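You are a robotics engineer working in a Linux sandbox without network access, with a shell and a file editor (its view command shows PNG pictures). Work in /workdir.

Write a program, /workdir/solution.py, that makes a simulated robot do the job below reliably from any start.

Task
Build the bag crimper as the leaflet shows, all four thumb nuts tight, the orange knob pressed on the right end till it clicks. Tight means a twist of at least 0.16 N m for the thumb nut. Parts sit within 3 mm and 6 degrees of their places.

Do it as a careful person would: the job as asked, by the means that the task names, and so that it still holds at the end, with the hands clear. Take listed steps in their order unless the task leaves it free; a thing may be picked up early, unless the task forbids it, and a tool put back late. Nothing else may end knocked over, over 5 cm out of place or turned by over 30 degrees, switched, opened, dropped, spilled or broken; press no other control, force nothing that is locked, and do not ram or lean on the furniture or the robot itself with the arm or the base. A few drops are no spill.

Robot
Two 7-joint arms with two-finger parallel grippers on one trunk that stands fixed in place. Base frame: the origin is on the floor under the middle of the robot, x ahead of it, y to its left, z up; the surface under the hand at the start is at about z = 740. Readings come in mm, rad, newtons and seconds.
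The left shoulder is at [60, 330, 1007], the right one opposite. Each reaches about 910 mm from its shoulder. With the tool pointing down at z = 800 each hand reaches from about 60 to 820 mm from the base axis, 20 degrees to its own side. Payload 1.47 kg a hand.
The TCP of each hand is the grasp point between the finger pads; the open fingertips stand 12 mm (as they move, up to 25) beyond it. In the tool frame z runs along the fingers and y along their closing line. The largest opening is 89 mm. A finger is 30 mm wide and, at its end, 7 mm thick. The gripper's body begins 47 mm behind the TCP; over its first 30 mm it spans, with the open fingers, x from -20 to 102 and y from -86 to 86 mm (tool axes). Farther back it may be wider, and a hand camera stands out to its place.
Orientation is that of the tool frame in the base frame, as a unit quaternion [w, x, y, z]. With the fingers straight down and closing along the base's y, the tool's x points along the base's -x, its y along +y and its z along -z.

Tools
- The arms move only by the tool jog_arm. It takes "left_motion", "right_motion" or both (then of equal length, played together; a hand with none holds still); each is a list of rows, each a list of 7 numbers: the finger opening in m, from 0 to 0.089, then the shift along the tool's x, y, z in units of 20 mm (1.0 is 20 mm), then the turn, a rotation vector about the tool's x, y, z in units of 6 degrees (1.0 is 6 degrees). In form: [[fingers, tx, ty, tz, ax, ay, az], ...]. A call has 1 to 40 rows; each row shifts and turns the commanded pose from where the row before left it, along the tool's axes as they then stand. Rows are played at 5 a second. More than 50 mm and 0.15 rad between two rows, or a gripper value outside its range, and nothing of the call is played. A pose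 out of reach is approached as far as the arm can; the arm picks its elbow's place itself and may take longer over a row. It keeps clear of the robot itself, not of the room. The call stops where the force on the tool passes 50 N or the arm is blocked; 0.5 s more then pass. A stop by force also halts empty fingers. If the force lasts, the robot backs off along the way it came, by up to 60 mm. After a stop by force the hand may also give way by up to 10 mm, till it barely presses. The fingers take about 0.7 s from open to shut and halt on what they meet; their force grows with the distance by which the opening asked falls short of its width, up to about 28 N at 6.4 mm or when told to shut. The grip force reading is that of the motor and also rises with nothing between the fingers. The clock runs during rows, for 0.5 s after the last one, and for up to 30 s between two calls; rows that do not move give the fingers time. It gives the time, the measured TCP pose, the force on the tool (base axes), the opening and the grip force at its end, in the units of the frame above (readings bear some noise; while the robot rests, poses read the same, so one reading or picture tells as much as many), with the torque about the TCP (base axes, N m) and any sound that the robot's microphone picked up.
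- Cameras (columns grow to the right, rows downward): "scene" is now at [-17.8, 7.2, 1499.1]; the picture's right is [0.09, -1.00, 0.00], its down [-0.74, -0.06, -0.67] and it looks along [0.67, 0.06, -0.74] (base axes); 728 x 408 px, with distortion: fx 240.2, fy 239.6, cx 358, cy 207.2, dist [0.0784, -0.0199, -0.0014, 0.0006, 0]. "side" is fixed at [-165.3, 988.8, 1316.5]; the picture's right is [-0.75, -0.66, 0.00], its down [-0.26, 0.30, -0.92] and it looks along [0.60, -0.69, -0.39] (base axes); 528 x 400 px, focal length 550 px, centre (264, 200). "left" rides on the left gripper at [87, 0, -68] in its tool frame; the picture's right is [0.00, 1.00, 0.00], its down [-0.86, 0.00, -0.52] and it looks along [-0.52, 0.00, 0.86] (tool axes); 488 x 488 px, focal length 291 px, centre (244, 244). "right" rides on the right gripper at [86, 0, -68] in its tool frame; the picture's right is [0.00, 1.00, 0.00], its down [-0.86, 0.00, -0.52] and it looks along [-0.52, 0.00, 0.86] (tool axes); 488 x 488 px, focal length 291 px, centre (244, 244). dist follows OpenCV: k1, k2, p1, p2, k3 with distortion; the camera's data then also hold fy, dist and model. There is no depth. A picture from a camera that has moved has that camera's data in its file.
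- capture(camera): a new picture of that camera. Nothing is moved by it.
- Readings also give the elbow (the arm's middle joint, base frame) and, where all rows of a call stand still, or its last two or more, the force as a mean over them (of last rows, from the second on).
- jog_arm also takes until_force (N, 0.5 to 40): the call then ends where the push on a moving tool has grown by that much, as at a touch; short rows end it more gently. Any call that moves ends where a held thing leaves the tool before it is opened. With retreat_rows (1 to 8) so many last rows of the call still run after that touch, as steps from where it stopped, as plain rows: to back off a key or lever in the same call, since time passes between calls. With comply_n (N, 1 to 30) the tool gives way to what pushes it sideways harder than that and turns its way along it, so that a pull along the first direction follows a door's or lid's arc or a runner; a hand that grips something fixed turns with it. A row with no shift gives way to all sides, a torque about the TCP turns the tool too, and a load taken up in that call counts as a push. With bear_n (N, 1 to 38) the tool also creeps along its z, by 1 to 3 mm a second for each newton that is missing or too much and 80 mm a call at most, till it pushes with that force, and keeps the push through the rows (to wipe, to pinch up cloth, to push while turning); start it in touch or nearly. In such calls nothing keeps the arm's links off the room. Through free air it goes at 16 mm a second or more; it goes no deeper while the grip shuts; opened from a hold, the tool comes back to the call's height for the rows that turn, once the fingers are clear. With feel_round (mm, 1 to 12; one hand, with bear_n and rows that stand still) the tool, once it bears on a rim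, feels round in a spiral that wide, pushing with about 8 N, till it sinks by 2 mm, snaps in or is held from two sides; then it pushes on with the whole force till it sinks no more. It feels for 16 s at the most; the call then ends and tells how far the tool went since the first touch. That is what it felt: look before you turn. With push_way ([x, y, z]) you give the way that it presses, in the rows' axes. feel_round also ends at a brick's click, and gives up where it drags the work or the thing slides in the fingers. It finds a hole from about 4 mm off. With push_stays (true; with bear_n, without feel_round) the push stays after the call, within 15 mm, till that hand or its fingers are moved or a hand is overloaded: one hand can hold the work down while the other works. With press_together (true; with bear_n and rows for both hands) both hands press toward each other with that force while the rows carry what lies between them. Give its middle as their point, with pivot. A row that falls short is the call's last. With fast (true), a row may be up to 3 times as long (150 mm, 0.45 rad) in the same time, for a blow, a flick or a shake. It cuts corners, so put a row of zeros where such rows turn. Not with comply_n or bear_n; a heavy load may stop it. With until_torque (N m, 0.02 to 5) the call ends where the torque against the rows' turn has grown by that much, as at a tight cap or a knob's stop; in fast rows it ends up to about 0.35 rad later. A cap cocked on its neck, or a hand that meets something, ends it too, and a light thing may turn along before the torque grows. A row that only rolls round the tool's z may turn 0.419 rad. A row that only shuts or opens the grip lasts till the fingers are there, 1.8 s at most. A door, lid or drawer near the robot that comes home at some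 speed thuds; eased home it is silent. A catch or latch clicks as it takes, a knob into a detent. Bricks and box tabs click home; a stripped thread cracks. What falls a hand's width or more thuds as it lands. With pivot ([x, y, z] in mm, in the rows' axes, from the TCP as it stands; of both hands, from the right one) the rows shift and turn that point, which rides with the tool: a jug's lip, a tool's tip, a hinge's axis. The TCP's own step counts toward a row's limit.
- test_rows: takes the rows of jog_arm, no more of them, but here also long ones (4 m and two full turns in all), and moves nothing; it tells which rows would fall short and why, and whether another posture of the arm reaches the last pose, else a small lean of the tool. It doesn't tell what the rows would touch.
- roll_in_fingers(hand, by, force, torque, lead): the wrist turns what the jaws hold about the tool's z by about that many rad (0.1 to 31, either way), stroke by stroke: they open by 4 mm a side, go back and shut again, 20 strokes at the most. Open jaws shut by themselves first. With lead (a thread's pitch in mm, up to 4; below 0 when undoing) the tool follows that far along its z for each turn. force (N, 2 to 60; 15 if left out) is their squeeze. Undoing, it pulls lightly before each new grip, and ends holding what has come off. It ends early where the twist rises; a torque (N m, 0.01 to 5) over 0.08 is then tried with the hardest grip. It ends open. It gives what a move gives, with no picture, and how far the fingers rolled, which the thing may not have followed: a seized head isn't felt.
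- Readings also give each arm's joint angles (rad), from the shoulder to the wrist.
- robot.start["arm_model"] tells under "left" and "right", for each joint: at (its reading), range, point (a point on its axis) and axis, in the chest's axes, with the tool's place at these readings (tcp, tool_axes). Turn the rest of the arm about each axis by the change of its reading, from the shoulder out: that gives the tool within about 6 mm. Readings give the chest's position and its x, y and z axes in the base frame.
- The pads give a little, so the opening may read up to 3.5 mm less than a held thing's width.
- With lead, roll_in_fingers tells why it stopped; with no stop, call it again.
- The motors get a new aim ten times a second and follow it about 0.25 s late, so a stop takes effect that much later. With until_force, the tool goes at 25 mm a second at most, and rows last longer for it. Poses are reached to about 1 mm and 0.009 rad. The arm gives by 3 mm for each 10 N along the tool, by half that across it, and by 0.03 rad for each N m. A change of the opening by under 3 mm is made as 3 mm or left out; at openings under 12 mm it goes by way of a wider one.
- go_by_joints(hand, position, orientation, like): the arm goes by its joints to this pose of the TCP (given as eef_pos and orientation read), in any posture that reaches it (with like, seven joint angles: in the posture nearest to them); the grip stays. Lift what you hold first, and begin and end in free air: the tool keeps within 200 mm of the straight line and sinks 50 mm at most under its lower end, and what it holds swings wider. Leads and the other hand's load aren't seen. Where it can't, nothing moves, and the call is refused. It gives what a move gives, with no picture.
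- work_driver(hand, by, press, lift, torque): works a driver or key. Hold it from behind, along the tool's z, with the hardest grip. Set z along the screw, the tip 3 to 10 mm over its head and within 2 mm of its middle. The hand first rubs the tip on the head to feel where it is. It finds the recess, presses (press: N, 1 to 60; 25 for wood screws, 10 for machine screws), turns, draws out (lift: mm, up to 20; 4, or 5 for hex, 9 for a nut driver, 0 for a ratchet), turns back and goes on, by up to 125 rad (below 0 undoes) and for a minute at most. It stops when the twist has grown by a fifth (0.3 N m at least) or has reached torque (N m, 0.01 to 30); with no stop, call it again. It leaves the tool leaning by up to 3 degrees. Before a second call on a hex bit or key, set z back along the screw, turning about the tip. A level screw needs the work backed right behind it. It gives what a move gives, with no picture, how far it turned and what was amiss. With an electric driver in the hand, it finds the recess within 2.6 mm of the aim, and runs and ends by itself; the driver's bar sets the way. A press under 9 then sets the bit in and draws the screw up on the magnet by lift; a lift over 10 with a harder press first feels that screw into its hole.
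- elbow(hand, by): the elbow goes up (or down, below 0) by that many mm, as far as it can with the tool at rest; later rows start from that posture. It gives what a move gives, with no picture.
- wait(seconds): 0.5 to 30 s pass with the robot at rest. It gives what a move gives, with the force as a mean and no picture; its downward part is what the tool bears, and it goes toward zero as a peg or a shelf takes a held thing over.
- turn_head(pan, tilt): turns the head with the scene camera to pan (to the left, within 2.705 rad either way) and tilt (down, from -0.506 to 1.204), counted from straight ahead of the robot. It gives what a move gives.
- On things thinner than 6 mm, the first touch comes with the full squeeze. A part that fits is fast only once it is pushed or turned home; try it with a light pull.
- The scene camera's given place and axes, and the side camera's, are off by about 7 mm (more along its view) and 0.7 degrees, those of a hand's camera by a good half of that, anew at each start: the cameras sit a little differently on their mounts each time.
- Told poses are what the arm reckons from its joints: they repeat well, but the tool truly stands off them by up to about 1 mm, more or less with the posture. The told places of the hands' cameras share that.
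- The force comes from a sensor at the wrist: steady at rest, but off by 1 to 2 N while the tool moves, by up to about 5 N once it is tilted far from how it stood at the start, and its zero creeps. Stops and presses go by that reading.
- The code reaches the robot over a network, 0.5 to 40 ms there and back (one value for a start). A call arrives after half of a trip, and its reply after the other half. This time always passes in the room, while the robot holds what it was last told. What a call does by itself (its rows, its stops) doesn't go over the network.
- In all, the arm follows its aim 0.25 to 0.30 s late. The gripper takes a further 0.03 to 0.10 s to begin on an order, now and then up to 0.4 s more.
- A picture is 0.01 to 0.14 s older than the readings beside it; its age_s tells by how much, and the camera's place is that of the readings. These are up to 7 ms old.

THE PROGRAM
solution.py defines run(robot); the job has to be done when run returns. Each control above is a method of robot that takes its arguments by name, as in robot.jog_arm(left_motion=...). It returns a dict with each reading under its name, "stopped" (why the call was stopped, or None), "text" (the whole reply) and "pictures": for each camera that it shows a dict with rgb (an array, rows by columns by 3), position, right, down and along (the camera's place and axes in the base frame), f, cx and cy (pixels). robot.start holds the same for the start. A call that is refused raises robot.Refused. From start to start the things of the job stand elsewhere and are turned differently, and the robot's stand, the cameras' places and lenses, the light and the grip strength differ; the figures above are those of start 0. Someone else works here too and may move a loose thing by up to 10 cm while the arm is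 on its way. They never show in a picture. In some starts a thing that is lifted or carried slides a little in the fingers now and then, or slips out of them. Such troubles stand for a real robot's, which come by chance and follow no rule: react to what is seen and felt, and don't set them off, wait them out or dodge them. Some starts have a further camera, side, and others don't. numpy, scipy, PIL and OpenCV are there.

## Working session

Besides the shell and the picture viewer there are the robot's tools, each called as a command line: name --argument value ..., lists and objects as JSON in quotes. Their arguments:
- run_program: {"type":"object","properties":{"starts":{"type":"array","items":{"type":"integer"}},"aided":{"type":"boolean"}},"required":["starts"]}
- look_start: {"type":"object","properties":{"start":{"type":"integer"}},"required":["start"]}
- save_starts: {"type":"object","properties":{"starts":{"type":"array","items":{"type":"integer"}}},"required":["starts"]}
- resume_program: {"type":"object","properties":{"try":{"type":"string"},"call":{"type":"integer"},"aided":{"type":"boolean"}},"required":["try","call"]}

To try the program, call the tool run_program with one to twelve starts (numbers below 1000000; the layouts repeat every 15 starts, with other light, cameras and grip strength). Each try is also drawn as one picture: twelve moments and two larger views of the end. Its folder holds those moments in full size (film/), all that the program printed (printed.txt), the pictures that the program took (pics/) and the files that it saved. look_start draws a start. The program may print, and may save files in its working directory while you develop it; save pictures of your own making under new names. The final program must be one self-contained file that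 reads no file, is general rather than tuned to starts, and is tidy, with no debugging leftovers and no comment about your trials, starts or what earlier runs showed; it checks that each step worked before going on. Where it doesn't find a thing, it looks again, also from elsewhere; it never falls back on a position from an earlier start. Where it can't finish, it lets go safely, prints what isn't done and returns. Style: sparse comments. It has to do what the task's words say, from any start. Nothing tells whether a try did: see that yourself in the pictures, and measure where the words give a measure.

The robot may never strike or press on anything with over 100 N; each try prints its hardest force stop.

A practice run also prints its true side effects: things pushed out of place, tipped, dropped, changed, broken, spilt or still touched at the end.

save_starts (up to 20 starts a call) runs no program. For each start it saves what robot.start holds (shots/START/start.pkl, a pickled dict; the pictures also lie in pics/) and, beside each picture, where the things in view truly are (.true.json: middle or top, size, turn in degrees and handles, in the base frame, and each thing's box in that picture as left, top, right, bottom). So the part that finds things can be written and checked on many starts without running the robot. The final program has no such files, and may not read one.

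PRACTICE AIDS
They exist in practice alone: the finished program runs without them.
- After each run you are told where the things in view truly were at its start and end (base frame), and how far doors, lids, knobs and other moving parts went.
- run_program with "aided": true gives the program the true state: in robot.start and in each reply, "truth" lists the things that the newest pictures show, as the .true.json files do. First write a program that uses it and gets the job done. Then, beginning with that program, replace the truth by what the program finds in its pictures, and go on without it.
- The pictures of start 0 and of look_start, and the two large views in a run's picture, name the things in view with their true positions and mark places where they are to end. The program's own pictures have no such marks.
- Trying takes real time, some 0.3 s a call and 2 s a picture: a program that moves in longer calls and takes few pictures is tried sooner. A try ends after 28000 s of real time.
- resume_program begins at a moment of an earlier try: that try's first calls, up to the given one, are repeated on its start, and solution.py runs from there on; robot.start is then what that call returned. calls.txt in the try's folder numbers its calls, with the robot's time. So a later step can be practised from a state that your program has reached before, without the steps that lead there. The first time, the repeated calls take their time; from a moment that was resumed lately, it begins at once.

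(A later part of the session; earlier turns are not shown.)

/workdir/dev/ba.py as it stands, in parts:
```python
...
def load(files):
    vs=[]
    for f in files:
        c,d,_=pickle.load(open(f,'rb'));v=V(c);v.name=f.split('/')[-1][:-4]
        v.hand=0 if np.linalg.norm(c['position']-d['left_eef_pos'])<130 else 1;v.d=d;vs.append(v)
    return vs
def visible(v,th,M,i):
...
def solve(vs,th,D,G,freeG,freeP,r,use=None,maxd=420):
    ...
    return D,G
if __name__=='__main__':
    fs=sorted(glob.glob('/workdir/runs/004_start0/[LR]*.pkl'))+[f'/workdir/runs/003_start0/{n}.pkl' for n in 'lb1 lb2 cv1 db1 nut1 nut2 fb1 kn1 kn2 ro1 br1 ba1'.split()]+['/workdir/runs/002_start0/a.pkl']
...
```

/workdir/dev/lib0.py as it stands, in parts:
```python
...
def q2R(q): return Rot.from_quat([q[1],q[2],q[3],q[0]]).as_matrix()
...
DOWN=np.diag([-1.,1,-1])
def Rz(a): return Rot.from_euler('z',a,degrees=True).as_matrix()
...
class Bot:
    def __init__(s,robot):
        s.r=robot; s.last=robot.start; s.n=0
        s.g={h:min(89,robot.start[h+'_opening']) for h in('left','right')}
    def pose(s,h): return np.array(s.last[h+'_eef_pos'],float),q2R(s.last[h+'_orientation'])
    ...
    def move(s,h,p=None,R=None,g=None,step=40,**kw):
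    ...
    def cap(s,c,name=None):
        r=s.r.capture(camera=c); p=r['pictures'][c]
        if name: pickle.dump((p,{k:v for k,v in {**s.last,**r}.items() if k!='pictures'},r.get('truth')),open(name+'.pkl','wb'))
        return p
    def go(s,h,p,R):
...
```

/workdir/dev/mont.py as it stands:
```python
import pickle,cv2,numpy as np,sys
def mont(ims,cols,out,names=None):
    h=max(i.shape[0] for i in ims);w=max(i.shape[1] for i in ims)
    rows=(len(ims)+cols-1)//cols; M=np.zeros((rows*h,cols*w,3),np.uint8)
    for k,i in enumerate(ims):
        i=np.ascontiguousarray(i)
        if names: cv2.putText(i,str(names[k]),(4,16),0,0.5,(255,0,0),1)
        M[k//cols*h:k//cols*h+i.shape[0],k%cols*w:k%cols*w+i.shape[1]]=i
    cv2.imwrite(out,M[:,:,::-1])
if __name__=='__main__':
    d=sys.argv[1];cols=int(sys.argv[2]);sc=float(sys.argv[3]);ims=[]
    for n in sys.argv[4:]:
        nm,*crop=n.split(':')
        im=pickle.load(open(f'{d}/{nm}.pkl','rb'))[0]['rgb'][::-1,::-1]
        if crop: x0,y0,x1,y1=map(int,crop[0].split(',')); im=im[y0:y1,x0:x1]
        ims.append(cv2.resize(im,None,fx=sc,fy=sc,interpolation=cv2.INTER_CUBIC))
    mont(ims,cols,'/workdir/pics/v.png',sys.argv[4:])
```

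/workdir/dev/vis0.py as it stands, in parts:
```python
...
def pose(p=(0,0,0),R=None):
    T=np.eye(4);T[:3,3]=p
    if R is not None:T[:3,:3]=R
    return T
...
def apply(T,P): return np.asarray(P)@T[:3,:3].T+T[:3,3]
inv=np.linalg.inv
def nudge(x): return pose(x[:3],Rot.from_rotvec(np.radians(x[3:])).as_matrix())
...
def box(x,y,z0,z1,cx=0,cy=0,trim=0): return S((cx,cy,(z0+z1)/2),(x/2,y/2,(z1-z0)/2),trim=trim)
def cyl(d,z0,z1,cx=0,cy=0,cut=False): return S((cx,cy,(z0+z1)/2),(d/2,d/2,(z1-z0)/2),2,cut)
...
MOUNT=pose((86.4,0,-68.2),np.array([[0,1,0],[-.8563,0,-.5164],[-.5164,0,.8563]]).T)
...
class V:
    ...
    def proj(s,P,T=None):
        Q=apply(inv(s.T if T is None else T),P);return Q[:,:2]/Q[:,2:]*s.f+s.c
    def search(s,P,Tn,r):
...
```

View /workdir/pics/v.png

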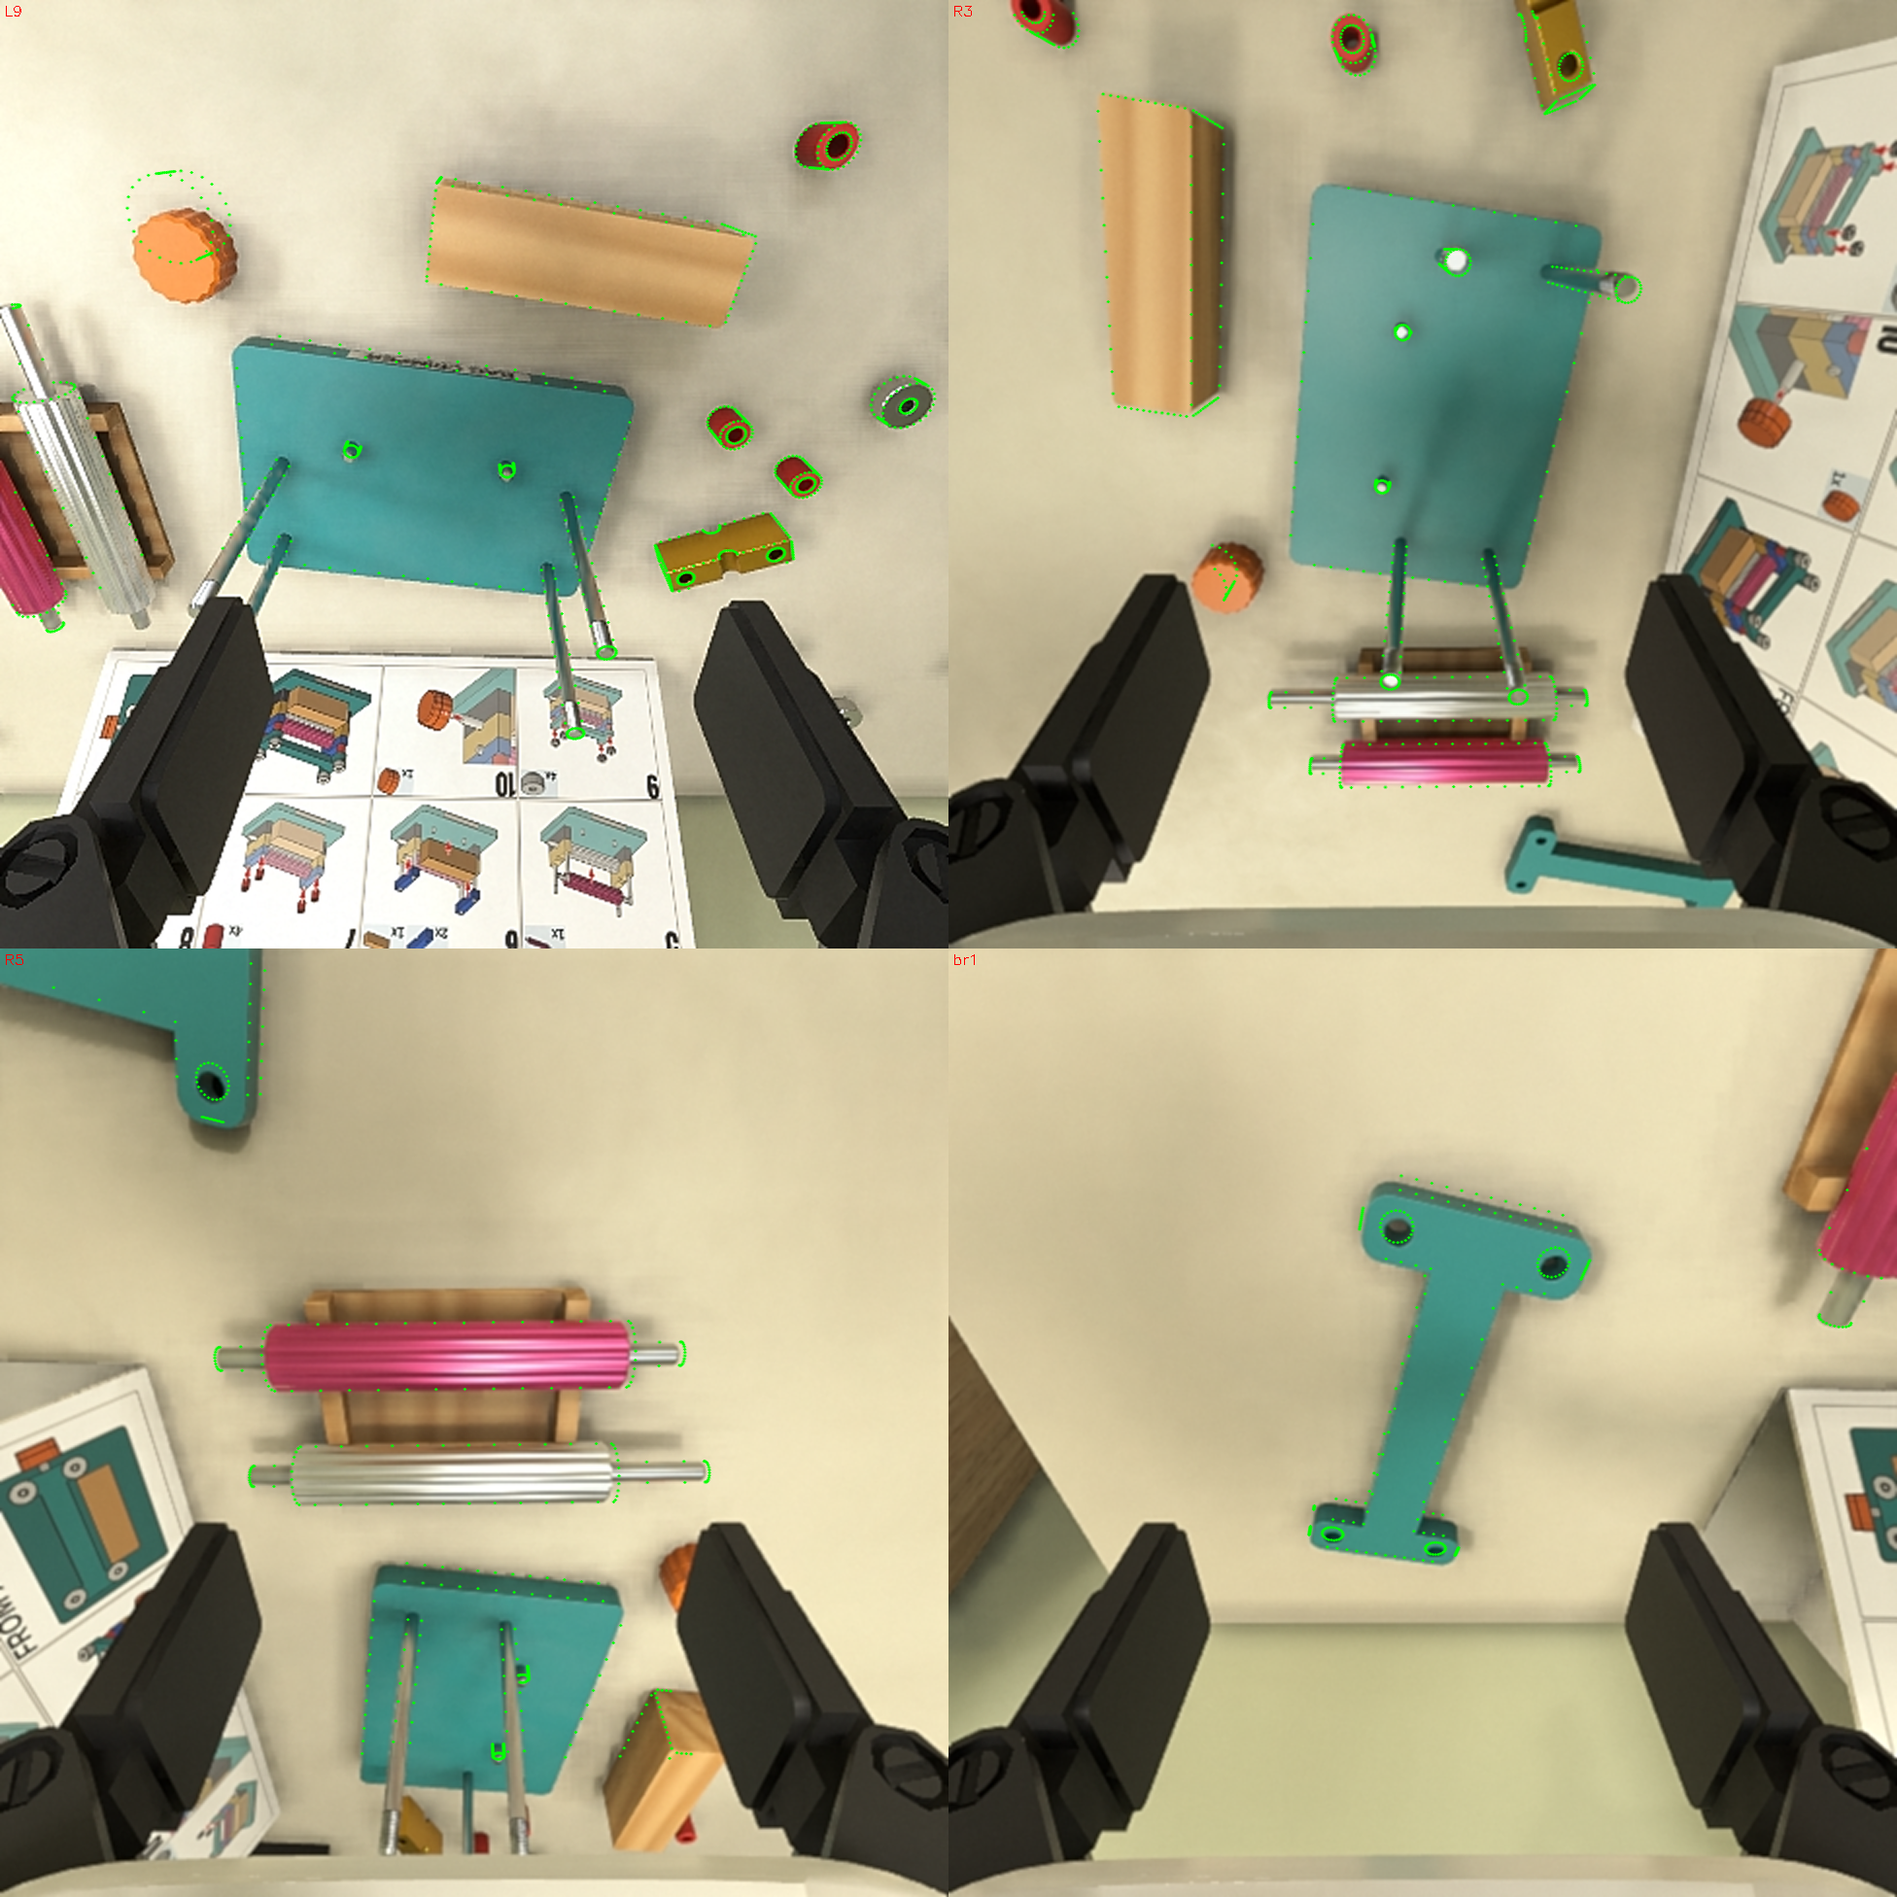

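```bash
cd /workdir; cat > dev/ba2.py <<'E'
from ba import *
import ba
fs,th,D,G=pickle.load(open('/workdir/dev/ba0.pkl','rb'));vs=load(fs)
th[-1][1]=pose([549,-190,740]);G['bz']=4;G['bt']=14;G['st']=139.5;G['kz']=22
old=ba.models
def models(g):
    m=old(g)
    m['crimper bridge']=[box(170,g['bw'],g['bz'],g['bt'])]+[box(g['bc'],80,g['bz'],g['bt'],a*g['sx'],trim=9) for a in(-1,1)]+[cyl(g['bh'],g['bz'],g['bt'],a*g['sx'],b*g['hp'],True) for a in(-1,1) for b in(-1,1)]
    m['crimper base']=[box(220,150,0,g['ph'],trim=10)]+[cyl(g['sd'],g['ph'],g['st'],a*g['sx'],g['sy']+b*g['hp']) for a in(-1,1) for b in(-1,1)]+[cyl(g['pd'],g['ph'],g['pz'],a*g['px'],g['py']) for a in(-1,1)]
    return m
ba.models=models
for r in(8,6,4): D,G=solve(vs,th,D,G,['px','py','pz','kd','kh'],True,r)
for r in(4,3,2.5,2,2): D,G=solve(vs,th,D,G,list(G),True,r)
print({k:round(float(v),2) for k,v in G.items()})
for n,T in th: print(n,T[:3,3],np.degrees(np.arctan2(T[1,0],T[0,0])).round(2))
pickle.dump((fs,th,D,G),open('/workdir/dev/ba1.pkl','wb'))
ims=[]
for nm,kind in [('kn2','knob'),('R8','knob'),('nut2','thumb nut'),('L8','thumb nut'),('R5',(215,110)),('br1',(270,150)),('R0','pin'),('kn2','pin')]:
    v=[v for v in vs if v.name==nm][0]
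    if kind=='pin': u=v.proj(apply(th[0][1],[[45,-22,20]]))[0]
    elif isinstance(kind,str): u=v.proj([t for t in th if t[0]==kind][0][1][None,:3,3]+[0,0,10])[0]
    else: u=np.array([110,60]) if nm=='R5' else np.array(kind)
    u=np.clip(u,40,447).astype(int);ims.append(cv2.resize(v.img[u[1]-40:u[1]+40,u[0]-40:u[0]+40][::-1,::-1].astype('u1'),None,fx=4,fy=4,interpolation=cv2.INTER_CUBIC))
mont(ims,4,'/workdir/pics/v.png')
E
cd dev; time python3 ba2.py
```

```text
r 8 med 0.687 [-3.09 -2.63 -1.47  0.08  0.2  -0.36] [ 0.64  0.41 -1.26 -0.26  0.23 -0.29]
r 6 med 0.614 [-3.13 -2.66 -1.53  0.07  0.21 -0.35] [ 0.71  0.46 -1.4  -0.25  0.22 -0.26]
r 4 med 0.554 [-3.14 -2.7  -1.56  0.05  0.21 -0.35] [ 0.79  0.44 -1.5  -0.26  0.22 -0.26]
r 4 med 0.415 [-3.13 -2.67 -1.59  0.06  0.21 -0.35] [ 0.72  0.39 -1.84 -0.31  0.24 -0.28]
r 3 med 0.394 [-3.1  -2.68 -1.61  0.05  0.2  -0.35] [ 0.72  0.36 -2.03 -0.33  0.24 -0.28]
r 2.5 med 0.381 [-3.08 -2.68 -1.62  0.05  0.2  -0.35] [ 0.71  0.3  -2.14 -0.36  0.24 -0.28]
r 2 med 0.365 [-3.06 -2.68 -1.63  0.05  0.19 -0.34] [ 0.69  0.24 -2.24 -0.38  0.24 -0.29]
r 2 med 0.364 [-3.06 -2.68 -1.63  0.05  0.19 -0.34] [ 0.7   0.22 -2.26 -0.38  0.24 -0.29]
{'hp': 27.95, 'hd': 9.17, 'gr': 11.06, 'sl': 9.16, 'nut': 26.92, 'nb': 8.96, 'nz': 5.12, 'nn': 13.21, 'ph': 18.21, 'sx': 84.88, 'sy': 21.65, 'sd': 7.31, 'px': 44.8, 'py': -22.25, 'pd': 7.65, 'pz': 19.51, 'rd': 29.12, 'rl': 73.65, 'ad': 9.09, 'a1': 121.21, 'a0': 97.27, 'kd': 40.32, 'kh': 22.74, 'bw': 27.81, 'bc': 23.83, 'bh': 9.2, 'bz': 3.62, 'bt': 16.16, 'st': 139.77, 'kz': 22.0}
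crimper base [685.74 -79.5  740.  ] -97.61
feed block [549.43  -1.55 740.  ] -98.33
lower bearing [470.47 408.7  740.  ] -74.8
lower bearing [856.29 166.84 740.  ] 175.23
double bearing [735.56 110.92 740.  ] 110.47
double bearing [556.71 230.44 740.  ] -26.5
bearing cover [546.16 423.85 740.  ] 127.09
bearing cover [652.88 407.4  740.  ] 92.46
long axle roller [ 698.51 -279.88  763.77] -179.21
pink roller [ 699.35 -342.22  763.06] -179.19
spring sleeve [490.22 305.77 740.  ] 78.54
spring sleeve [647.31  96.47 740.  ] 158.76
spring sleeve [680.83 146.86 740.  ] -113.34
spring sleeve [504.74 106.32 740.  ] -148.39
crimper bridge [ 857.78 -488.11  740.  ] -13.06
thumb nut [630.79 190.42 740.  ] -10.71
knob [ 554.89 -193.16  740.  ] -0.0
real	0m17.717s
user	0m20.077s
sys	0m0.224s
```

View /workdir/pics/v.png

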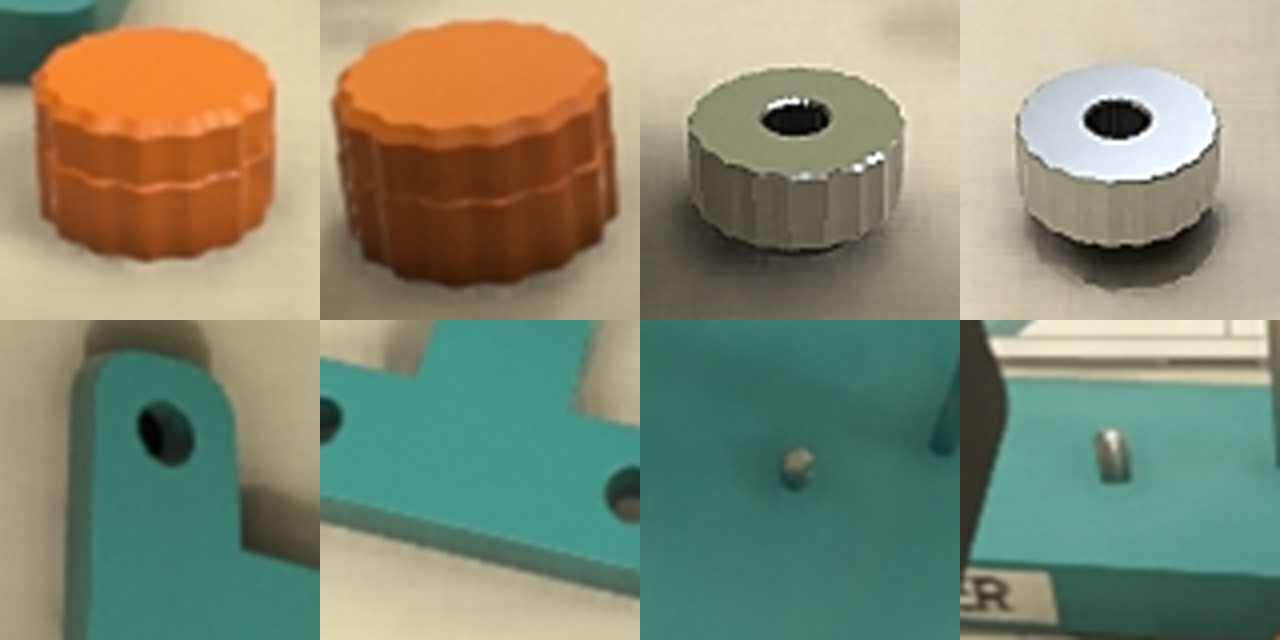

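```bash
cd /workdir/dev; cat > ba3.py <<'E'
from ba import *
import ba
fs,th,D,G=pickle.load(open('/workdir/dev/ba1.pkl','rb'));vs=load(fs)
old=ba.models
G.update(pb=3,pz=31,bt=14,bz=2,pw=220,pl=150,bl=80)
def models(g):
    m=old(g)
    m['crimper bridge']=[box(170,g['bw'],g['bz'],g['bt'])]+[box(g['bc'],g['bl'],g['bz'],g['bt'],a*g['sx'],trim=9) for a in(-1,1)]+[cyl(g['bh'],g['bz'],g['bt'],a*g['sx'],b*g['hp'],True) for a in(-1,1) for b in(-1,1)]
    m['crimper base']=[box(g['pw'],g['pl'],g['pb'],g['ph'],trim=10)]+[cyl(g['sd'],g['ph'],g['st'],a*g['sx'],g['sy']+b*g['hp']) for a in(-1,1) for b in(-1,1)]+[cyl(g['pd'],g['ph'],g['pz'],a*g['px'],g['py']) for a in(-1,1)]
    return m
ba.models=models
for v in vs: v.told0=v.told.copy()
def perview(r):
    M=models(G)
    for v in vs:
        v.T=v.told@nudge(D[v.hand]);Ws=[];Q=[];N=[];Wt=[]
        for i in range(len(th)):
            if np.linalg.norm(th[i][1][:3,3]-v.T[:3,3])>450: continue
            W,Tw,keep=visible(v,th,M,i)
            if len(W)<10: continue
            q,n,w=v.search(W,Tw,r);Ws.append(W);Q.append(q);N.append(n);Wt.append(w)
        W,q,n,w=map(np.concatenate,(Ws,Q,N,Wt))
        tool=v.told0@inv(MOUNT)
        mk=lambda x: pose(x[:3])@tool@nudge(np.r_[0,0,0,x[3:]])@MOUNT
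        f=lambda x: np.r_[((v.proj(W,mk(x)@nudge(D[v.hand]))-q)*n).sum(1)*w,x[:3]*.7,x[3:]*5]
        s=least_squares(f,np.zeros(6),loss='cauchy',f_scale=.4);v.x=s.x;v.told=mk(s.x);v.med=np.median(np.abs(s.fun[:-6][w>0]))
for r in(3,3,2.5,2,2,2,2,2):
    perview(r);D,G=solve(vs,th,D,G,list(G),True,r)
print({k:round(float(v),2) for k,v in G.items()})
for v in vs: print(v.name,v.x,round(v.med,2),end=' | ')
pickle.dump((fs,th,D,G,[v.T for v in vs]),open('/workdir/dev/ba2.pkl','wb'))
E
time python3 ba3.py | tail -4
```

```text
r 2 med 0.24 [-2.95 -2.66 -1.53  0.05  0.16 -0.35] [ 0.68  0.92 -1.76 -0.23  0.21 -0.28]
r 2 med 0.239 [-2.93 -2.67 -1.54  0.05  0.16 -0.35] [ 0.66  0.96 -1.75 -0.23  0.21 -0.28]
{'hp': 28.01, 'hd': 9.2, 'gr': 11.12, 'sl': 9.13, 'nut': 26.84, 'nb': 8.98, 'nz': 5.06, 'nn': 13.23, 'ph': 17.98, 'sx': 84.73, 'sy': 21.94, 'sd': 7.71, 'px': 44.79, 'py': -21.82, 'pd': 5.63, 'pz': 29.77, 'rd': 29.36, 'rl': 73.57, 'ad': 8.88, 'a1': 121.42, 'a0': 97.44, 'kd': 40.4, 'kh': 23.11, 'bw': 27.79, 'bc': 23.85, 'bh': 9.21, 'bz': 1.06, 'bt': 14.23, 'st': 139.02, 'kz': 22.0, 'pb': 2.62, 'pw': 219.13, 'pl': 149.56, 'bl': 79.6}
L1 [-0.1  -0.39  0.01 -0.05 -0.09 -0.02] 0.21 | L12 [-0.1  -0.33 -0.4  -0.05  0.15  0.04] 0.25 | L2 [-0.03 -0.93  0.    0.24  0.06  0.07] 0.21 | L3 [ 0.11 -0.19  0.15  0.05  0.1   0.02] 0.18 | L4 [-0.33 -0.11 -0.12  0.18  0.12 -0.04] 0.26 | L5 [-0.14 -0.15  0.06  0.14 -0.16  0.11] 0.29 | L6 [ 0.04 -0.31  0.32  0.11  0.04  0.07] 0.2 | L7 [-0.07 -0.04 -0.06  0.02 -0.14 -0.05] 0.18 | L8 [-0.35  0.03 -0.44  0.04  0.06  0.  ] 0.3 | L9 [ 0.67  0.14 -0.07 -0.01  0.07 -0.01] 0.25 | R0 [ 0.09 -1.18  0.89 -0.15  0.01 -0.03] 0.34 | R1 [-0.01 -0.45  1.33 -0.25  0.23 -0.05] 0.29 | R3 [-0.06 -1.15  0.6  -0.26 -0.04 -0.  ] 0.27 | R4 [ 0.71  0.13  1.62 -0.33 -0.03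  0.05] 0.24 | R5 [ 0.18 -0.82  1.44 -0.17 -0.09  0.01] 0.2 | R6 [-0.65 -0.01  1.03 -0.31 -0.05  0.  ] 0.27 | R7 [ 0.54  0.66  0.62 -0.62 -0.04 -0.03] 0.26 | R8 [-0.38  0.07  0.   -0.89  0.08  0.11] 0.36 | lb1 [-0.1   0.76  0.77 -0.05 -0.07 -0.24] 0.15 | lb2 [-0.62 -0.19  0.56 -0.17  0.07 -0.01] 0.22 | cv1 [0.03 0.19 0.79 0.07 0.09 0.06] 0.22 | db1 [-0.09  0.12  0.44 -0.09 -0.09 -0.12] 0.28 | nut1 [ 0.19 -0.4   0.42 -0.04  0.18 -0.02] 0.29 | nut2 [-0.45 -0.21  0.45 -0.11 -0.   -0.08] 0.24 | fb1 [ 0.94  0.25  0.38 -0.06 -0.01 -0.03] 0.23 | kn1 [ 0.46 -0.83 -0.85  0.05  0.01 -0.07] 0.2 | kn2 [-0.6  -0.76 -1.17 -0.21 -0.04 -0.09] 0.35 | ro1 [ 0.2  -0.85 -0.46 -0.19  0.22  0.01] 0.32 | br1 [-0.2   0.22 -0.4  -0.02  0.39 -0.  ] 0.13 | ba1 [ 0.54 -1.37 -1.04 -0.14  0.05  0.11] 0.33 | a [-0.16 -2.07  0.21 -0.25  0.04 -0.02] 0.36 | 
real	0m30.663s
user	0m33.180s
sys	0m0.280s
```

```bash
cd /workdir
cat > dev/t4.py <<'E'
def run(robot):
    b=Bot(robot)
    h='right'
    def cam():
        c=b.cap(h); return c['position']
    b.go('left',[400,350,1000],Rz(180)@DOWN)
    B=Rz(-82);c=np.array([626,-41,740.])
    p=c+B@[85,22,105]
    R=Rz(-82+180)@DOWN
    b.go(h,p+[0,0,90],R)
    p0=cam()
    for d in ([.2,0,0],[.2,0,0],[.2,0,0],[-.6,0,0],[0,.3,0],[0,.3,0],[0,-.6,0],[0,0,0],[0,0,30],[0,0,-30]):
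        b.last=robot.jog_arm(right_motion=[[.089,*[v/20 for v in d],0,0,0]])
        print(d,np.round(R.T@(cam()-p0),2),np.round(R.T@(b.pose(h)[0]-p-[0,0,90]),2))
    b.move(h,p,R); b.move(h,g=0); print(b.last['right_grip_force']); b.cap(h,'a')
    for i in range(3):
        p=p+[-22,0,0]; b.move(h,p,R,step=8); print(b.last['right_torque'])
    for i in range(1):
        b.move(h,p+[0,0,6],R,step=2); print(b.last['right_torque'])
    b.move(h,p,R,step=2)
    R=Rz(-35)@R; p=c+[-66,0,0]+Rz(-35)@B@[85,22,105]
    b.move(h,p,R,step=8); print(b.last['right_torque'])
    b.move(h,g=89); b.move(h,p+[0,0,100])
E
cat dev/kin.py dev/lib0.py dev/t4.py > solution.py
```

```text
(no output)
```

run_program --starts '[9]' --aided true

```text
start 9: the program ran to its end; ended at 32 s after 34 calls; force stops 0; side effects: none; picture: runs/005_start9/film.png
truly, at the start (base frame, mm): crimper base middle [626.0, -41.0, 810.0], turned -82.0 degrees; feed block middle [371.0, -272.0, 762.0], turned -11.0 degrees; lower bearing middle [428.0, -84.0, 755.0], turned -80.0 degrees; lower bearing middle [466.0, 106.0, 755.0], turned -124.0 degrees; double bearing middle [455.0, 295.0, 755.0], turned 176.0 degrees; double bearing middle [555.0, 132.0, 755.0], turned -175.0 degrees; bearing cover middle [538.0, 353.0, 749.0], turned 110.0 degrees; bearing cover middle [623.0, 426.0, 749.0], turned -172.0 degrees; long axle roller middle [636.0, -278.0, 764.0], turned -97.0 degrees; pink roller middle [640.0, -341.0, 764.0], turned -97.0 degrees; spring sleeve middle [448.0, 187.0, 750.0], turned 91.0 degrees; spring sleeve middle [410.0, -41.0, 750.0], turned 96.0 degrees; spring sleeve middle [492.0, 413.0, 750.0], turned 40.0 degrees; spring sleeve middle [733.0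, 431.0, 750.0], turned -10.0 degrees; crimper bridge middle [834.0, -492.0, 747.0], turned 66.0 degrees; thumb nut middle [656.0, 147.0, 748.0], turned -119.0 degrees
truly, at the end (base frame, mm): crimper base middle [575.0, -59.0, 810.0], turned -109.0 degrees; feed block middle [371.0, -272.0, 762.0], turned -11.0 degrees; lower bearing middle [428.0, -84.0, 755.0], turned -80.0 degrees; lower bearing middle [466.0, 106.0, 755.0], turned -124.0 degrees; double bearing middle [455.0, 295.0, 755.0], turned 176.0 degrees; double bearing middle [555.0, 132.0, 755.0], turned -175.0 degrees; bearing cover middle [538.0, 353.0, 749.0], turned 110.0 degrees; bearing cover middle [623.0, 426.0, 749.0], turned -172.0 degrees; long axle roller middle [636.0, -278.0, 764.0], turned -97.0 degrees; pink roller middle [640.0, -341.0, 764.0], turned -97.0 degrees; spring sleeve middle [448.0, 187.0, 750.0], turned 91.0 degrees; spring sleeve middle [410.0, -41.0, 750.0], turned 96.0 degrees; spring sleeve middle [492.0, 413.0, 750.0], turned 40.0 degrees; spring sleeve middle [733.0, 431.0, 750.0], turned -10.0 degrees; crimper bridge middle [834.0, -492.0, 747.0], turned 66.0 degrees; thumb nut middle [656.0, 147.0, 748.0], turned -119.0 degrees
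go left [ 400  350 1000] err [-0.4  0.2 -0.5] [0.   0.23 0.11] dq 0.01 None dt 3.6
go right [ 660. -122.  935.] err [0.3 0.4 0.3] [-0.17  0.15  0.11] dq 0.02 None dt 5.5
[0.2, 0, 0] [-0.01  0.1  -0.1 ] [-0.4  -0.14 -0.4 ]
[0.2, 0, 0] [ 1.39  0.19 -0.2 ] [ 0.69  0.01 -0.3 ]
[0.2, 0, 0] [ 1.27  0.28 -0.2 ] [ 0.5  -0.02 -0.3 ]
[-0.6, 0, 0] [ 1.27  0.28 -0.2 ] [ 0.6 -0.  -0.3]
[0, 0.3, 0] [ 1.27  0.28 -0.2 ] [ 0.5  -0.02 -0.3 ]
[0, 0.3, 0] [ 1.29  0.18 -0.2 ] [ 0.6 -0.  -0.3]
[0, -0.6, 0] [ 1.27  0.28 -0.2 ] [ 0.5  -0.02 -0.3 ]
[0, 0, 0] [ 1.27  0.28 -0.2 ] [ 0.6 -0.  -0.3]
[0, 0, 30] [ 0.4   0.06 29.9 ] [-0.51 -0.76 29.5 ]
[0, 0, -30] [ 0.61  0.69 -0.2 ] [-0.41 -0.04 -0.2 ]
move right [ 659.6 -122.1  845. ] err [0.4 0.1 0.7] [-0.16 -0.01  0.11] F [0.4, 0.5, -0.4] open 88.8 None t 18.8
move right [ 660.  -122.   845.7] err [-0.3  0.   0.2] [0. 0. 0.] F [-1.9, -0.4, 3.0] open 64.0 None t 21.3
28.0
move right [ 637.6 -122.1  845. ] err [ 5.1 -5.1  0.5] [ 0.21 -0.64 -1.35] F [8.6, -3.5, 0.0] open 64.0 None t 22.5
[-0.19, -0.15, -0.43]
move right [ 615.6 -122.1  845. ] err [-2.1 -1.5 -0.1] [-0.02  0.32  1.08] F [5.4, -5.6, 0.7] open 62.4 None t 23.8
[-0.33, -0.14, 0.24]
move right [ 593.6 -122.1  845. ] err [-6.8  1.1 -3.6] [-0.21  0.64  0.03] F [-5.9, -5.1, 1.0] open 8.0 stopped in row 3 (right hand): the held thing left the tool; the commanded pose is now the measured one t 25.5
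[-0.04, -0.21, 0.04]
move right [ 593.6 -122.1  851. ] err [-0.6  1.5 -5.4] [-0.13  0.72  0.51] F [-1.9, -2.7, -7.9] open 8.0 None t 27.2
[-0.08, -0.05, 0.06]
move right [ 593.6 -122.1  845. ] err [0.4 1.4 1. ] [ 0.33 -0.14  0.03] F [-1.9, -2.1, -8.1] open 8.0 None t 28.0
move right [ 541.  -126.7  845. ] err [2.3 3.2 6.3] [ 0.42 -0.68 -0.33] F [1.0, 3.0, -11.1] open 8.0 None t 29.9
[0.13, -0.11, -0.02]
move right [ 543.3 -123.5  851.3] err [-2.4  2.6  0.4] [-0.42  0.02  0.41] F [-6.2, 3.4, 1.4] open 87.6 None t 31.3
move right [ 541.  -126.7  945. ] err [ 2.1 -4.1 -1.5] [-0.02  0.26 -0.16] F [0.1, 0.1, -0.2] open 88.8 None t 32.5
```

```bash
cd /workdir/dev
cat > fing.py <<'E'
from ba import *
np.set_printoptions(precision=2)
vs=[]
for s in range(15):
    d=pickle.load(open(f'/workdir/shots/{s}/start.pkl','rb'))
    for h in('left','right'):
        v=V(d['pictures'][h]);v.name=f'{s}{h[0]}';v.op=d[h+'_opening'];vs.append([v])
vs[0]=load(glob.glob('/workdir/runs/004_start0/L*.pkl'))[:5];vs[1]=load(glob.glob('/workdir/runs/004_start0/R*.pkl'))[:5]
G=dict(y0=44.35,zt=12,xp=15,xf=15.5,zf=12.5,yf=51.4,yr=56,xr=9,sl=0,s2=0,zb=-25,zc=-28,xc=-12)
def lines(g):
    y=g['y0']
    L=[((-11,y,g['zt']),(11,y,g['zt']),12,(0,0,1)),((-g['xp'],y,8),(-g['xp'],y,-21),20,(-1,0,0)),((g['xf'],y+3,g['zf']),(g['xf'],y+6,g['zf']),4,(0,0,1)),
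       ((g['xf'],g['yf'],10),(g['xf'],g['yf'],0),10,(0,1,0)),((g['xr'],g['yr'],-1),(g['xr'],g['yr']+g['sl'],-17),14,(0,1,0)),((g['xc'],y+3,g['zc']),(g['xc'],y+6,g['zc']),4,(0,0,-1))]
    P=[];T=[];O=[]
    for a,b,n,o in L:
        for s in(-1,1):
            m=np.array([1,s,1]);P.append(np.linspace(a,b,n)*m);t=np.subtract(b,a)*m;T.append(np.tile(t/np.linalg.norm(t),(n,1)));O.append(np.tile(o*m,(n,1)))
    return np.vstack(P),np.vstack(T),np.vstack(O)
def show(idx):
    ims=[]
    for i in idx:
        v=vs[i][0];im=cv2.resize((255*(v.img/255)**.6).astype('u1'),None,fx=3,fy=3,interpolation=cv2.INTER_CUBIC)
        for u in (v.proj(lines(G)[0],MOUNT@nudge(D[i]))+.5)*3-.5: cv2.circle(im,(int(u[0]*16),int(u[1]*16)),20,(0,255,0),-1,cv2.LINE_AA,4)
        ims.append(im[290*3:,:170*3])
    mont(ims,len(ims),'/workdir/pics/v.png')
D=np.zeros((30,6));D[0]=[-2.95,-2.66,-1.53,.05,.16,-.35];D[1]=[.68,.92,-1.76,-.23,.21,-.28]
if __name__=='__main__': show([0,1])
E
python3 fing.py
```

```text
(no output)
```

View /workdir/pics/v.png

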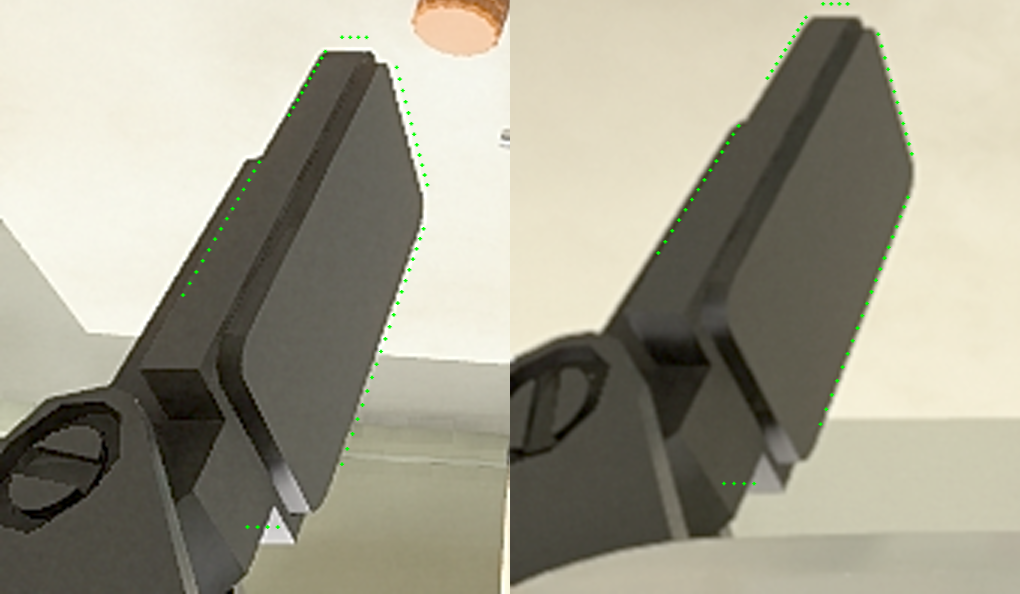

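```bash
cd /workdir/dev; cat > fing2.py <<'E'
from fing import *
import fing,itertools
G.update(zt=11,zf=11,xf=15,zc=-29.5,yr=56.5)
def coarse(v):
    P,T,O=lines(G);g=cv2.GaussianBlur(np.log(v.img.mean(2)+20),(0,0),1)
    sh=np.array(list(itertools.product(np.arange(-8,8.1,1),repeat=3)))
    def val(Q):
        Q=apply(inv(MOUNT),Q)[None]-sh[:,None];u=(Q[...,:2]/Q[...,2:]*v.f+v.c).astype('f');return cv2.remap(g,u[...,0],u[...,1],1,borderMode=1)
    return sh[(val(P+O*1.2)-val(P-O*1.2)).clip(-1,.7).sum(1).argmax()]
for i,V_ in enumerate(vs): D[i]=np.r_[coarse(V_[0]),0,0,0]
free=['zf','yf','yr','sl','zc','zt','xp']
for r in(5,4,3,2,2):
    P,T,O=lines(G);obs=[]
    for i,V_ in enumerate(vs):
        for v in V_: v.T=MOUNT@nudge(D[i]);obs.append((i,v,*v.search(P,T,r)))
    def res(x):
        g=dict(G);g.update(zip(free,x[180:]));P=lines(g)[0];d=x[:180].reshape(30,6);Ts=[MOUNT@nudge(a) for a in d]
        return np.concatenate([((v.proj(P,Ts[i])-q)*n).sum(1)*w for i,v,q,n,w in obs]+[(d*[.1,.1,.1,1,1,1]).ravel(),[(g['zt']-11)*30,(g['xp']-15)*30]])
    x=np.r_[D.ravel(),[G[k] for k in free]];r0=res(x);J=np.stack([(res(x+1e-3*e)-r0)/1e-3 for e in np.eye(len(x))],1);dx=0*x
    for it in range(15):
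        w=1/(1+((r0+J@dx)/max(.25,r/5))**2);w[-182:]=1;dx=-np.linalg.solve(J.T@(J*w[:,None]),J.T@(w*r0))
    x=x+dx;D[:]=x[:180].reshape(30,6);G.update(zip(free,x[180:]));rr=(r0+J@dx)[:-182].reshape(len(obs),-1)
print({k:round(float(v),2) for k,v in G.items()});print(np.median(np.abs(rr),1));print(np.median(rr,0)[:64]);print(D[:6],'\nmean',D.mean(0),'sd',D.std(0))
E
python3 fing2.py
```

```text
{'y0': 44.35, 'zt': 11.0, 'xp': 15.0, 'xf': 15.0, 'zf': 10.25, 'yf': 51.43, 'yr': 56.81, 'xr': 9.0, 'sl': 0.11, 's2': 0.0, 'zb': -25.0, 'zc': -30.43, 'xc': -12.0}
[0.12 0.12 0.15 0.16 0.12 0.1  0.11 0.1  0.1  0.11 0.12 0.13 0.07 0.07 0.13 0.14 0.08 0.08 0.09 0.06 0.19 0.08 0.08 0.06 0.14 0.09 0.1  0.08 0.11 0.06 0.12
 0.13 0.12 0.05 0.09 0.11 0.08 0.09]
[-0.01 -0.01  0.   -0.02 -0.02 -0.02 -0.01 -0.01 -0.    0.    0.04 -0.01  0.04  0.01 -0.01  0.03  0.    0.   -0.02 -0.02 -0.01 -0.01 -0.02 -0.03  0.02  0.01
  0.01  0.03 -0.    0.01  0.    0.04  0.02  0.03  0.07  0.03  0.04  0.02  0.01  0.02  0.04 -0.   -0.01  0.   -0.08 -0.04 -0.03 -0.   -0.02 -0.05 -0.04 -0.02
  0.02  0.02 -0.01  0.07  0.01  0.07  0.04  0.04  0.08  0.08  0.07  0.13]
[[-2.77 -2.06 -0.66  0.16  0.13 -0.44]
 [ 0.19  1.66 -1.99 -0.11  0.37 -0.04]
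 [-2.8  -0.7  -5.73  0.05 -0.06  0.01]
 [ 2.75 -1.31  5.77  0.25 -0.02 -0.2 ]
 [-1.61  1.53 -0.36 -0.18  0.2   0.  ]
 [ 0.22  0.55 -1.66 -0.11  0.03  0.59]] 
mean [ 0.1   0.35  1.41 -0.02  0.05  0.06] sd [2.13 2.21 4.86 0.2  0.21 0.23]
```

```bash
cd /workdir/dev
python3 - <<'E'
from ba import *
from lib0 import q2R
vs=load(sorted(glob.glob('/workdir/runs/004_start0/[LR]*.pkl')))
for h,n in enumerate(('left','right')):
    A=[];B=[]
    for v in vs:
        if v.hand!=h: continue
        E=pose(v.d[n+'_eef_pos'],q2R(v.d[n+'_orientation']));M=inv(E)@v.tool
        A.append(np.r_[M[:3,3],np.degrees(Rot.from_matrix(M[:3,:3]).as_rotvec())]);B.append(v.tool[:3,3]-E[:3,3])
    print(n,'tool frame',np.mean(A,0),np.std(A,0),'world',np.mean(B,0),np.std(B,0))
A=[]
for s in range(15):
    d=pickle.load(open(f'/workdir/shots/{s}/start.pkl','rb'))
    for n in('left','right'):
        M=inv(pose(d[n+'_eef_pos'],q2R(d[n+'_orientation'])))@V(d['pictures'][n]).tool;A.append(np.r_[M[:3,3],np.degrees(Rot.from_matrix(M[:3,:3]).as_rotvec())])
A=np.array(A);print(A[::2].mean(0),A[::2].std(0),'\n',A[1::2].mean(0),A[1::2].std(0))
E
```

```text
left tool frame [ 0.24  0.1   0.28 -0.   -0.04 -0.11] [0.3  0.35 0.17 0.07 0.1  0.03] world [ 0.33 -0.36 -0.23] [0.18 0.21 0.14]
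right tool frame [-0.03  0.01 -0.51  0.   -0.07 -0.1 ] [0.38 0.29 0.2  0.09 0.06 0.05] world [-0.19  0.34  0.55] [0.09 0.16 0.2 ]
[ 0.22 -0.06  0.41  0.01 -0.   -0.  ] [0.29 0.31 0.14 0.07 0.04 0.08] 
 [ 0.1   0.03 -0.34  0.01  0.02 -0.02] [0.41 0.35 0.2  0.08 0.04 0.06]
```

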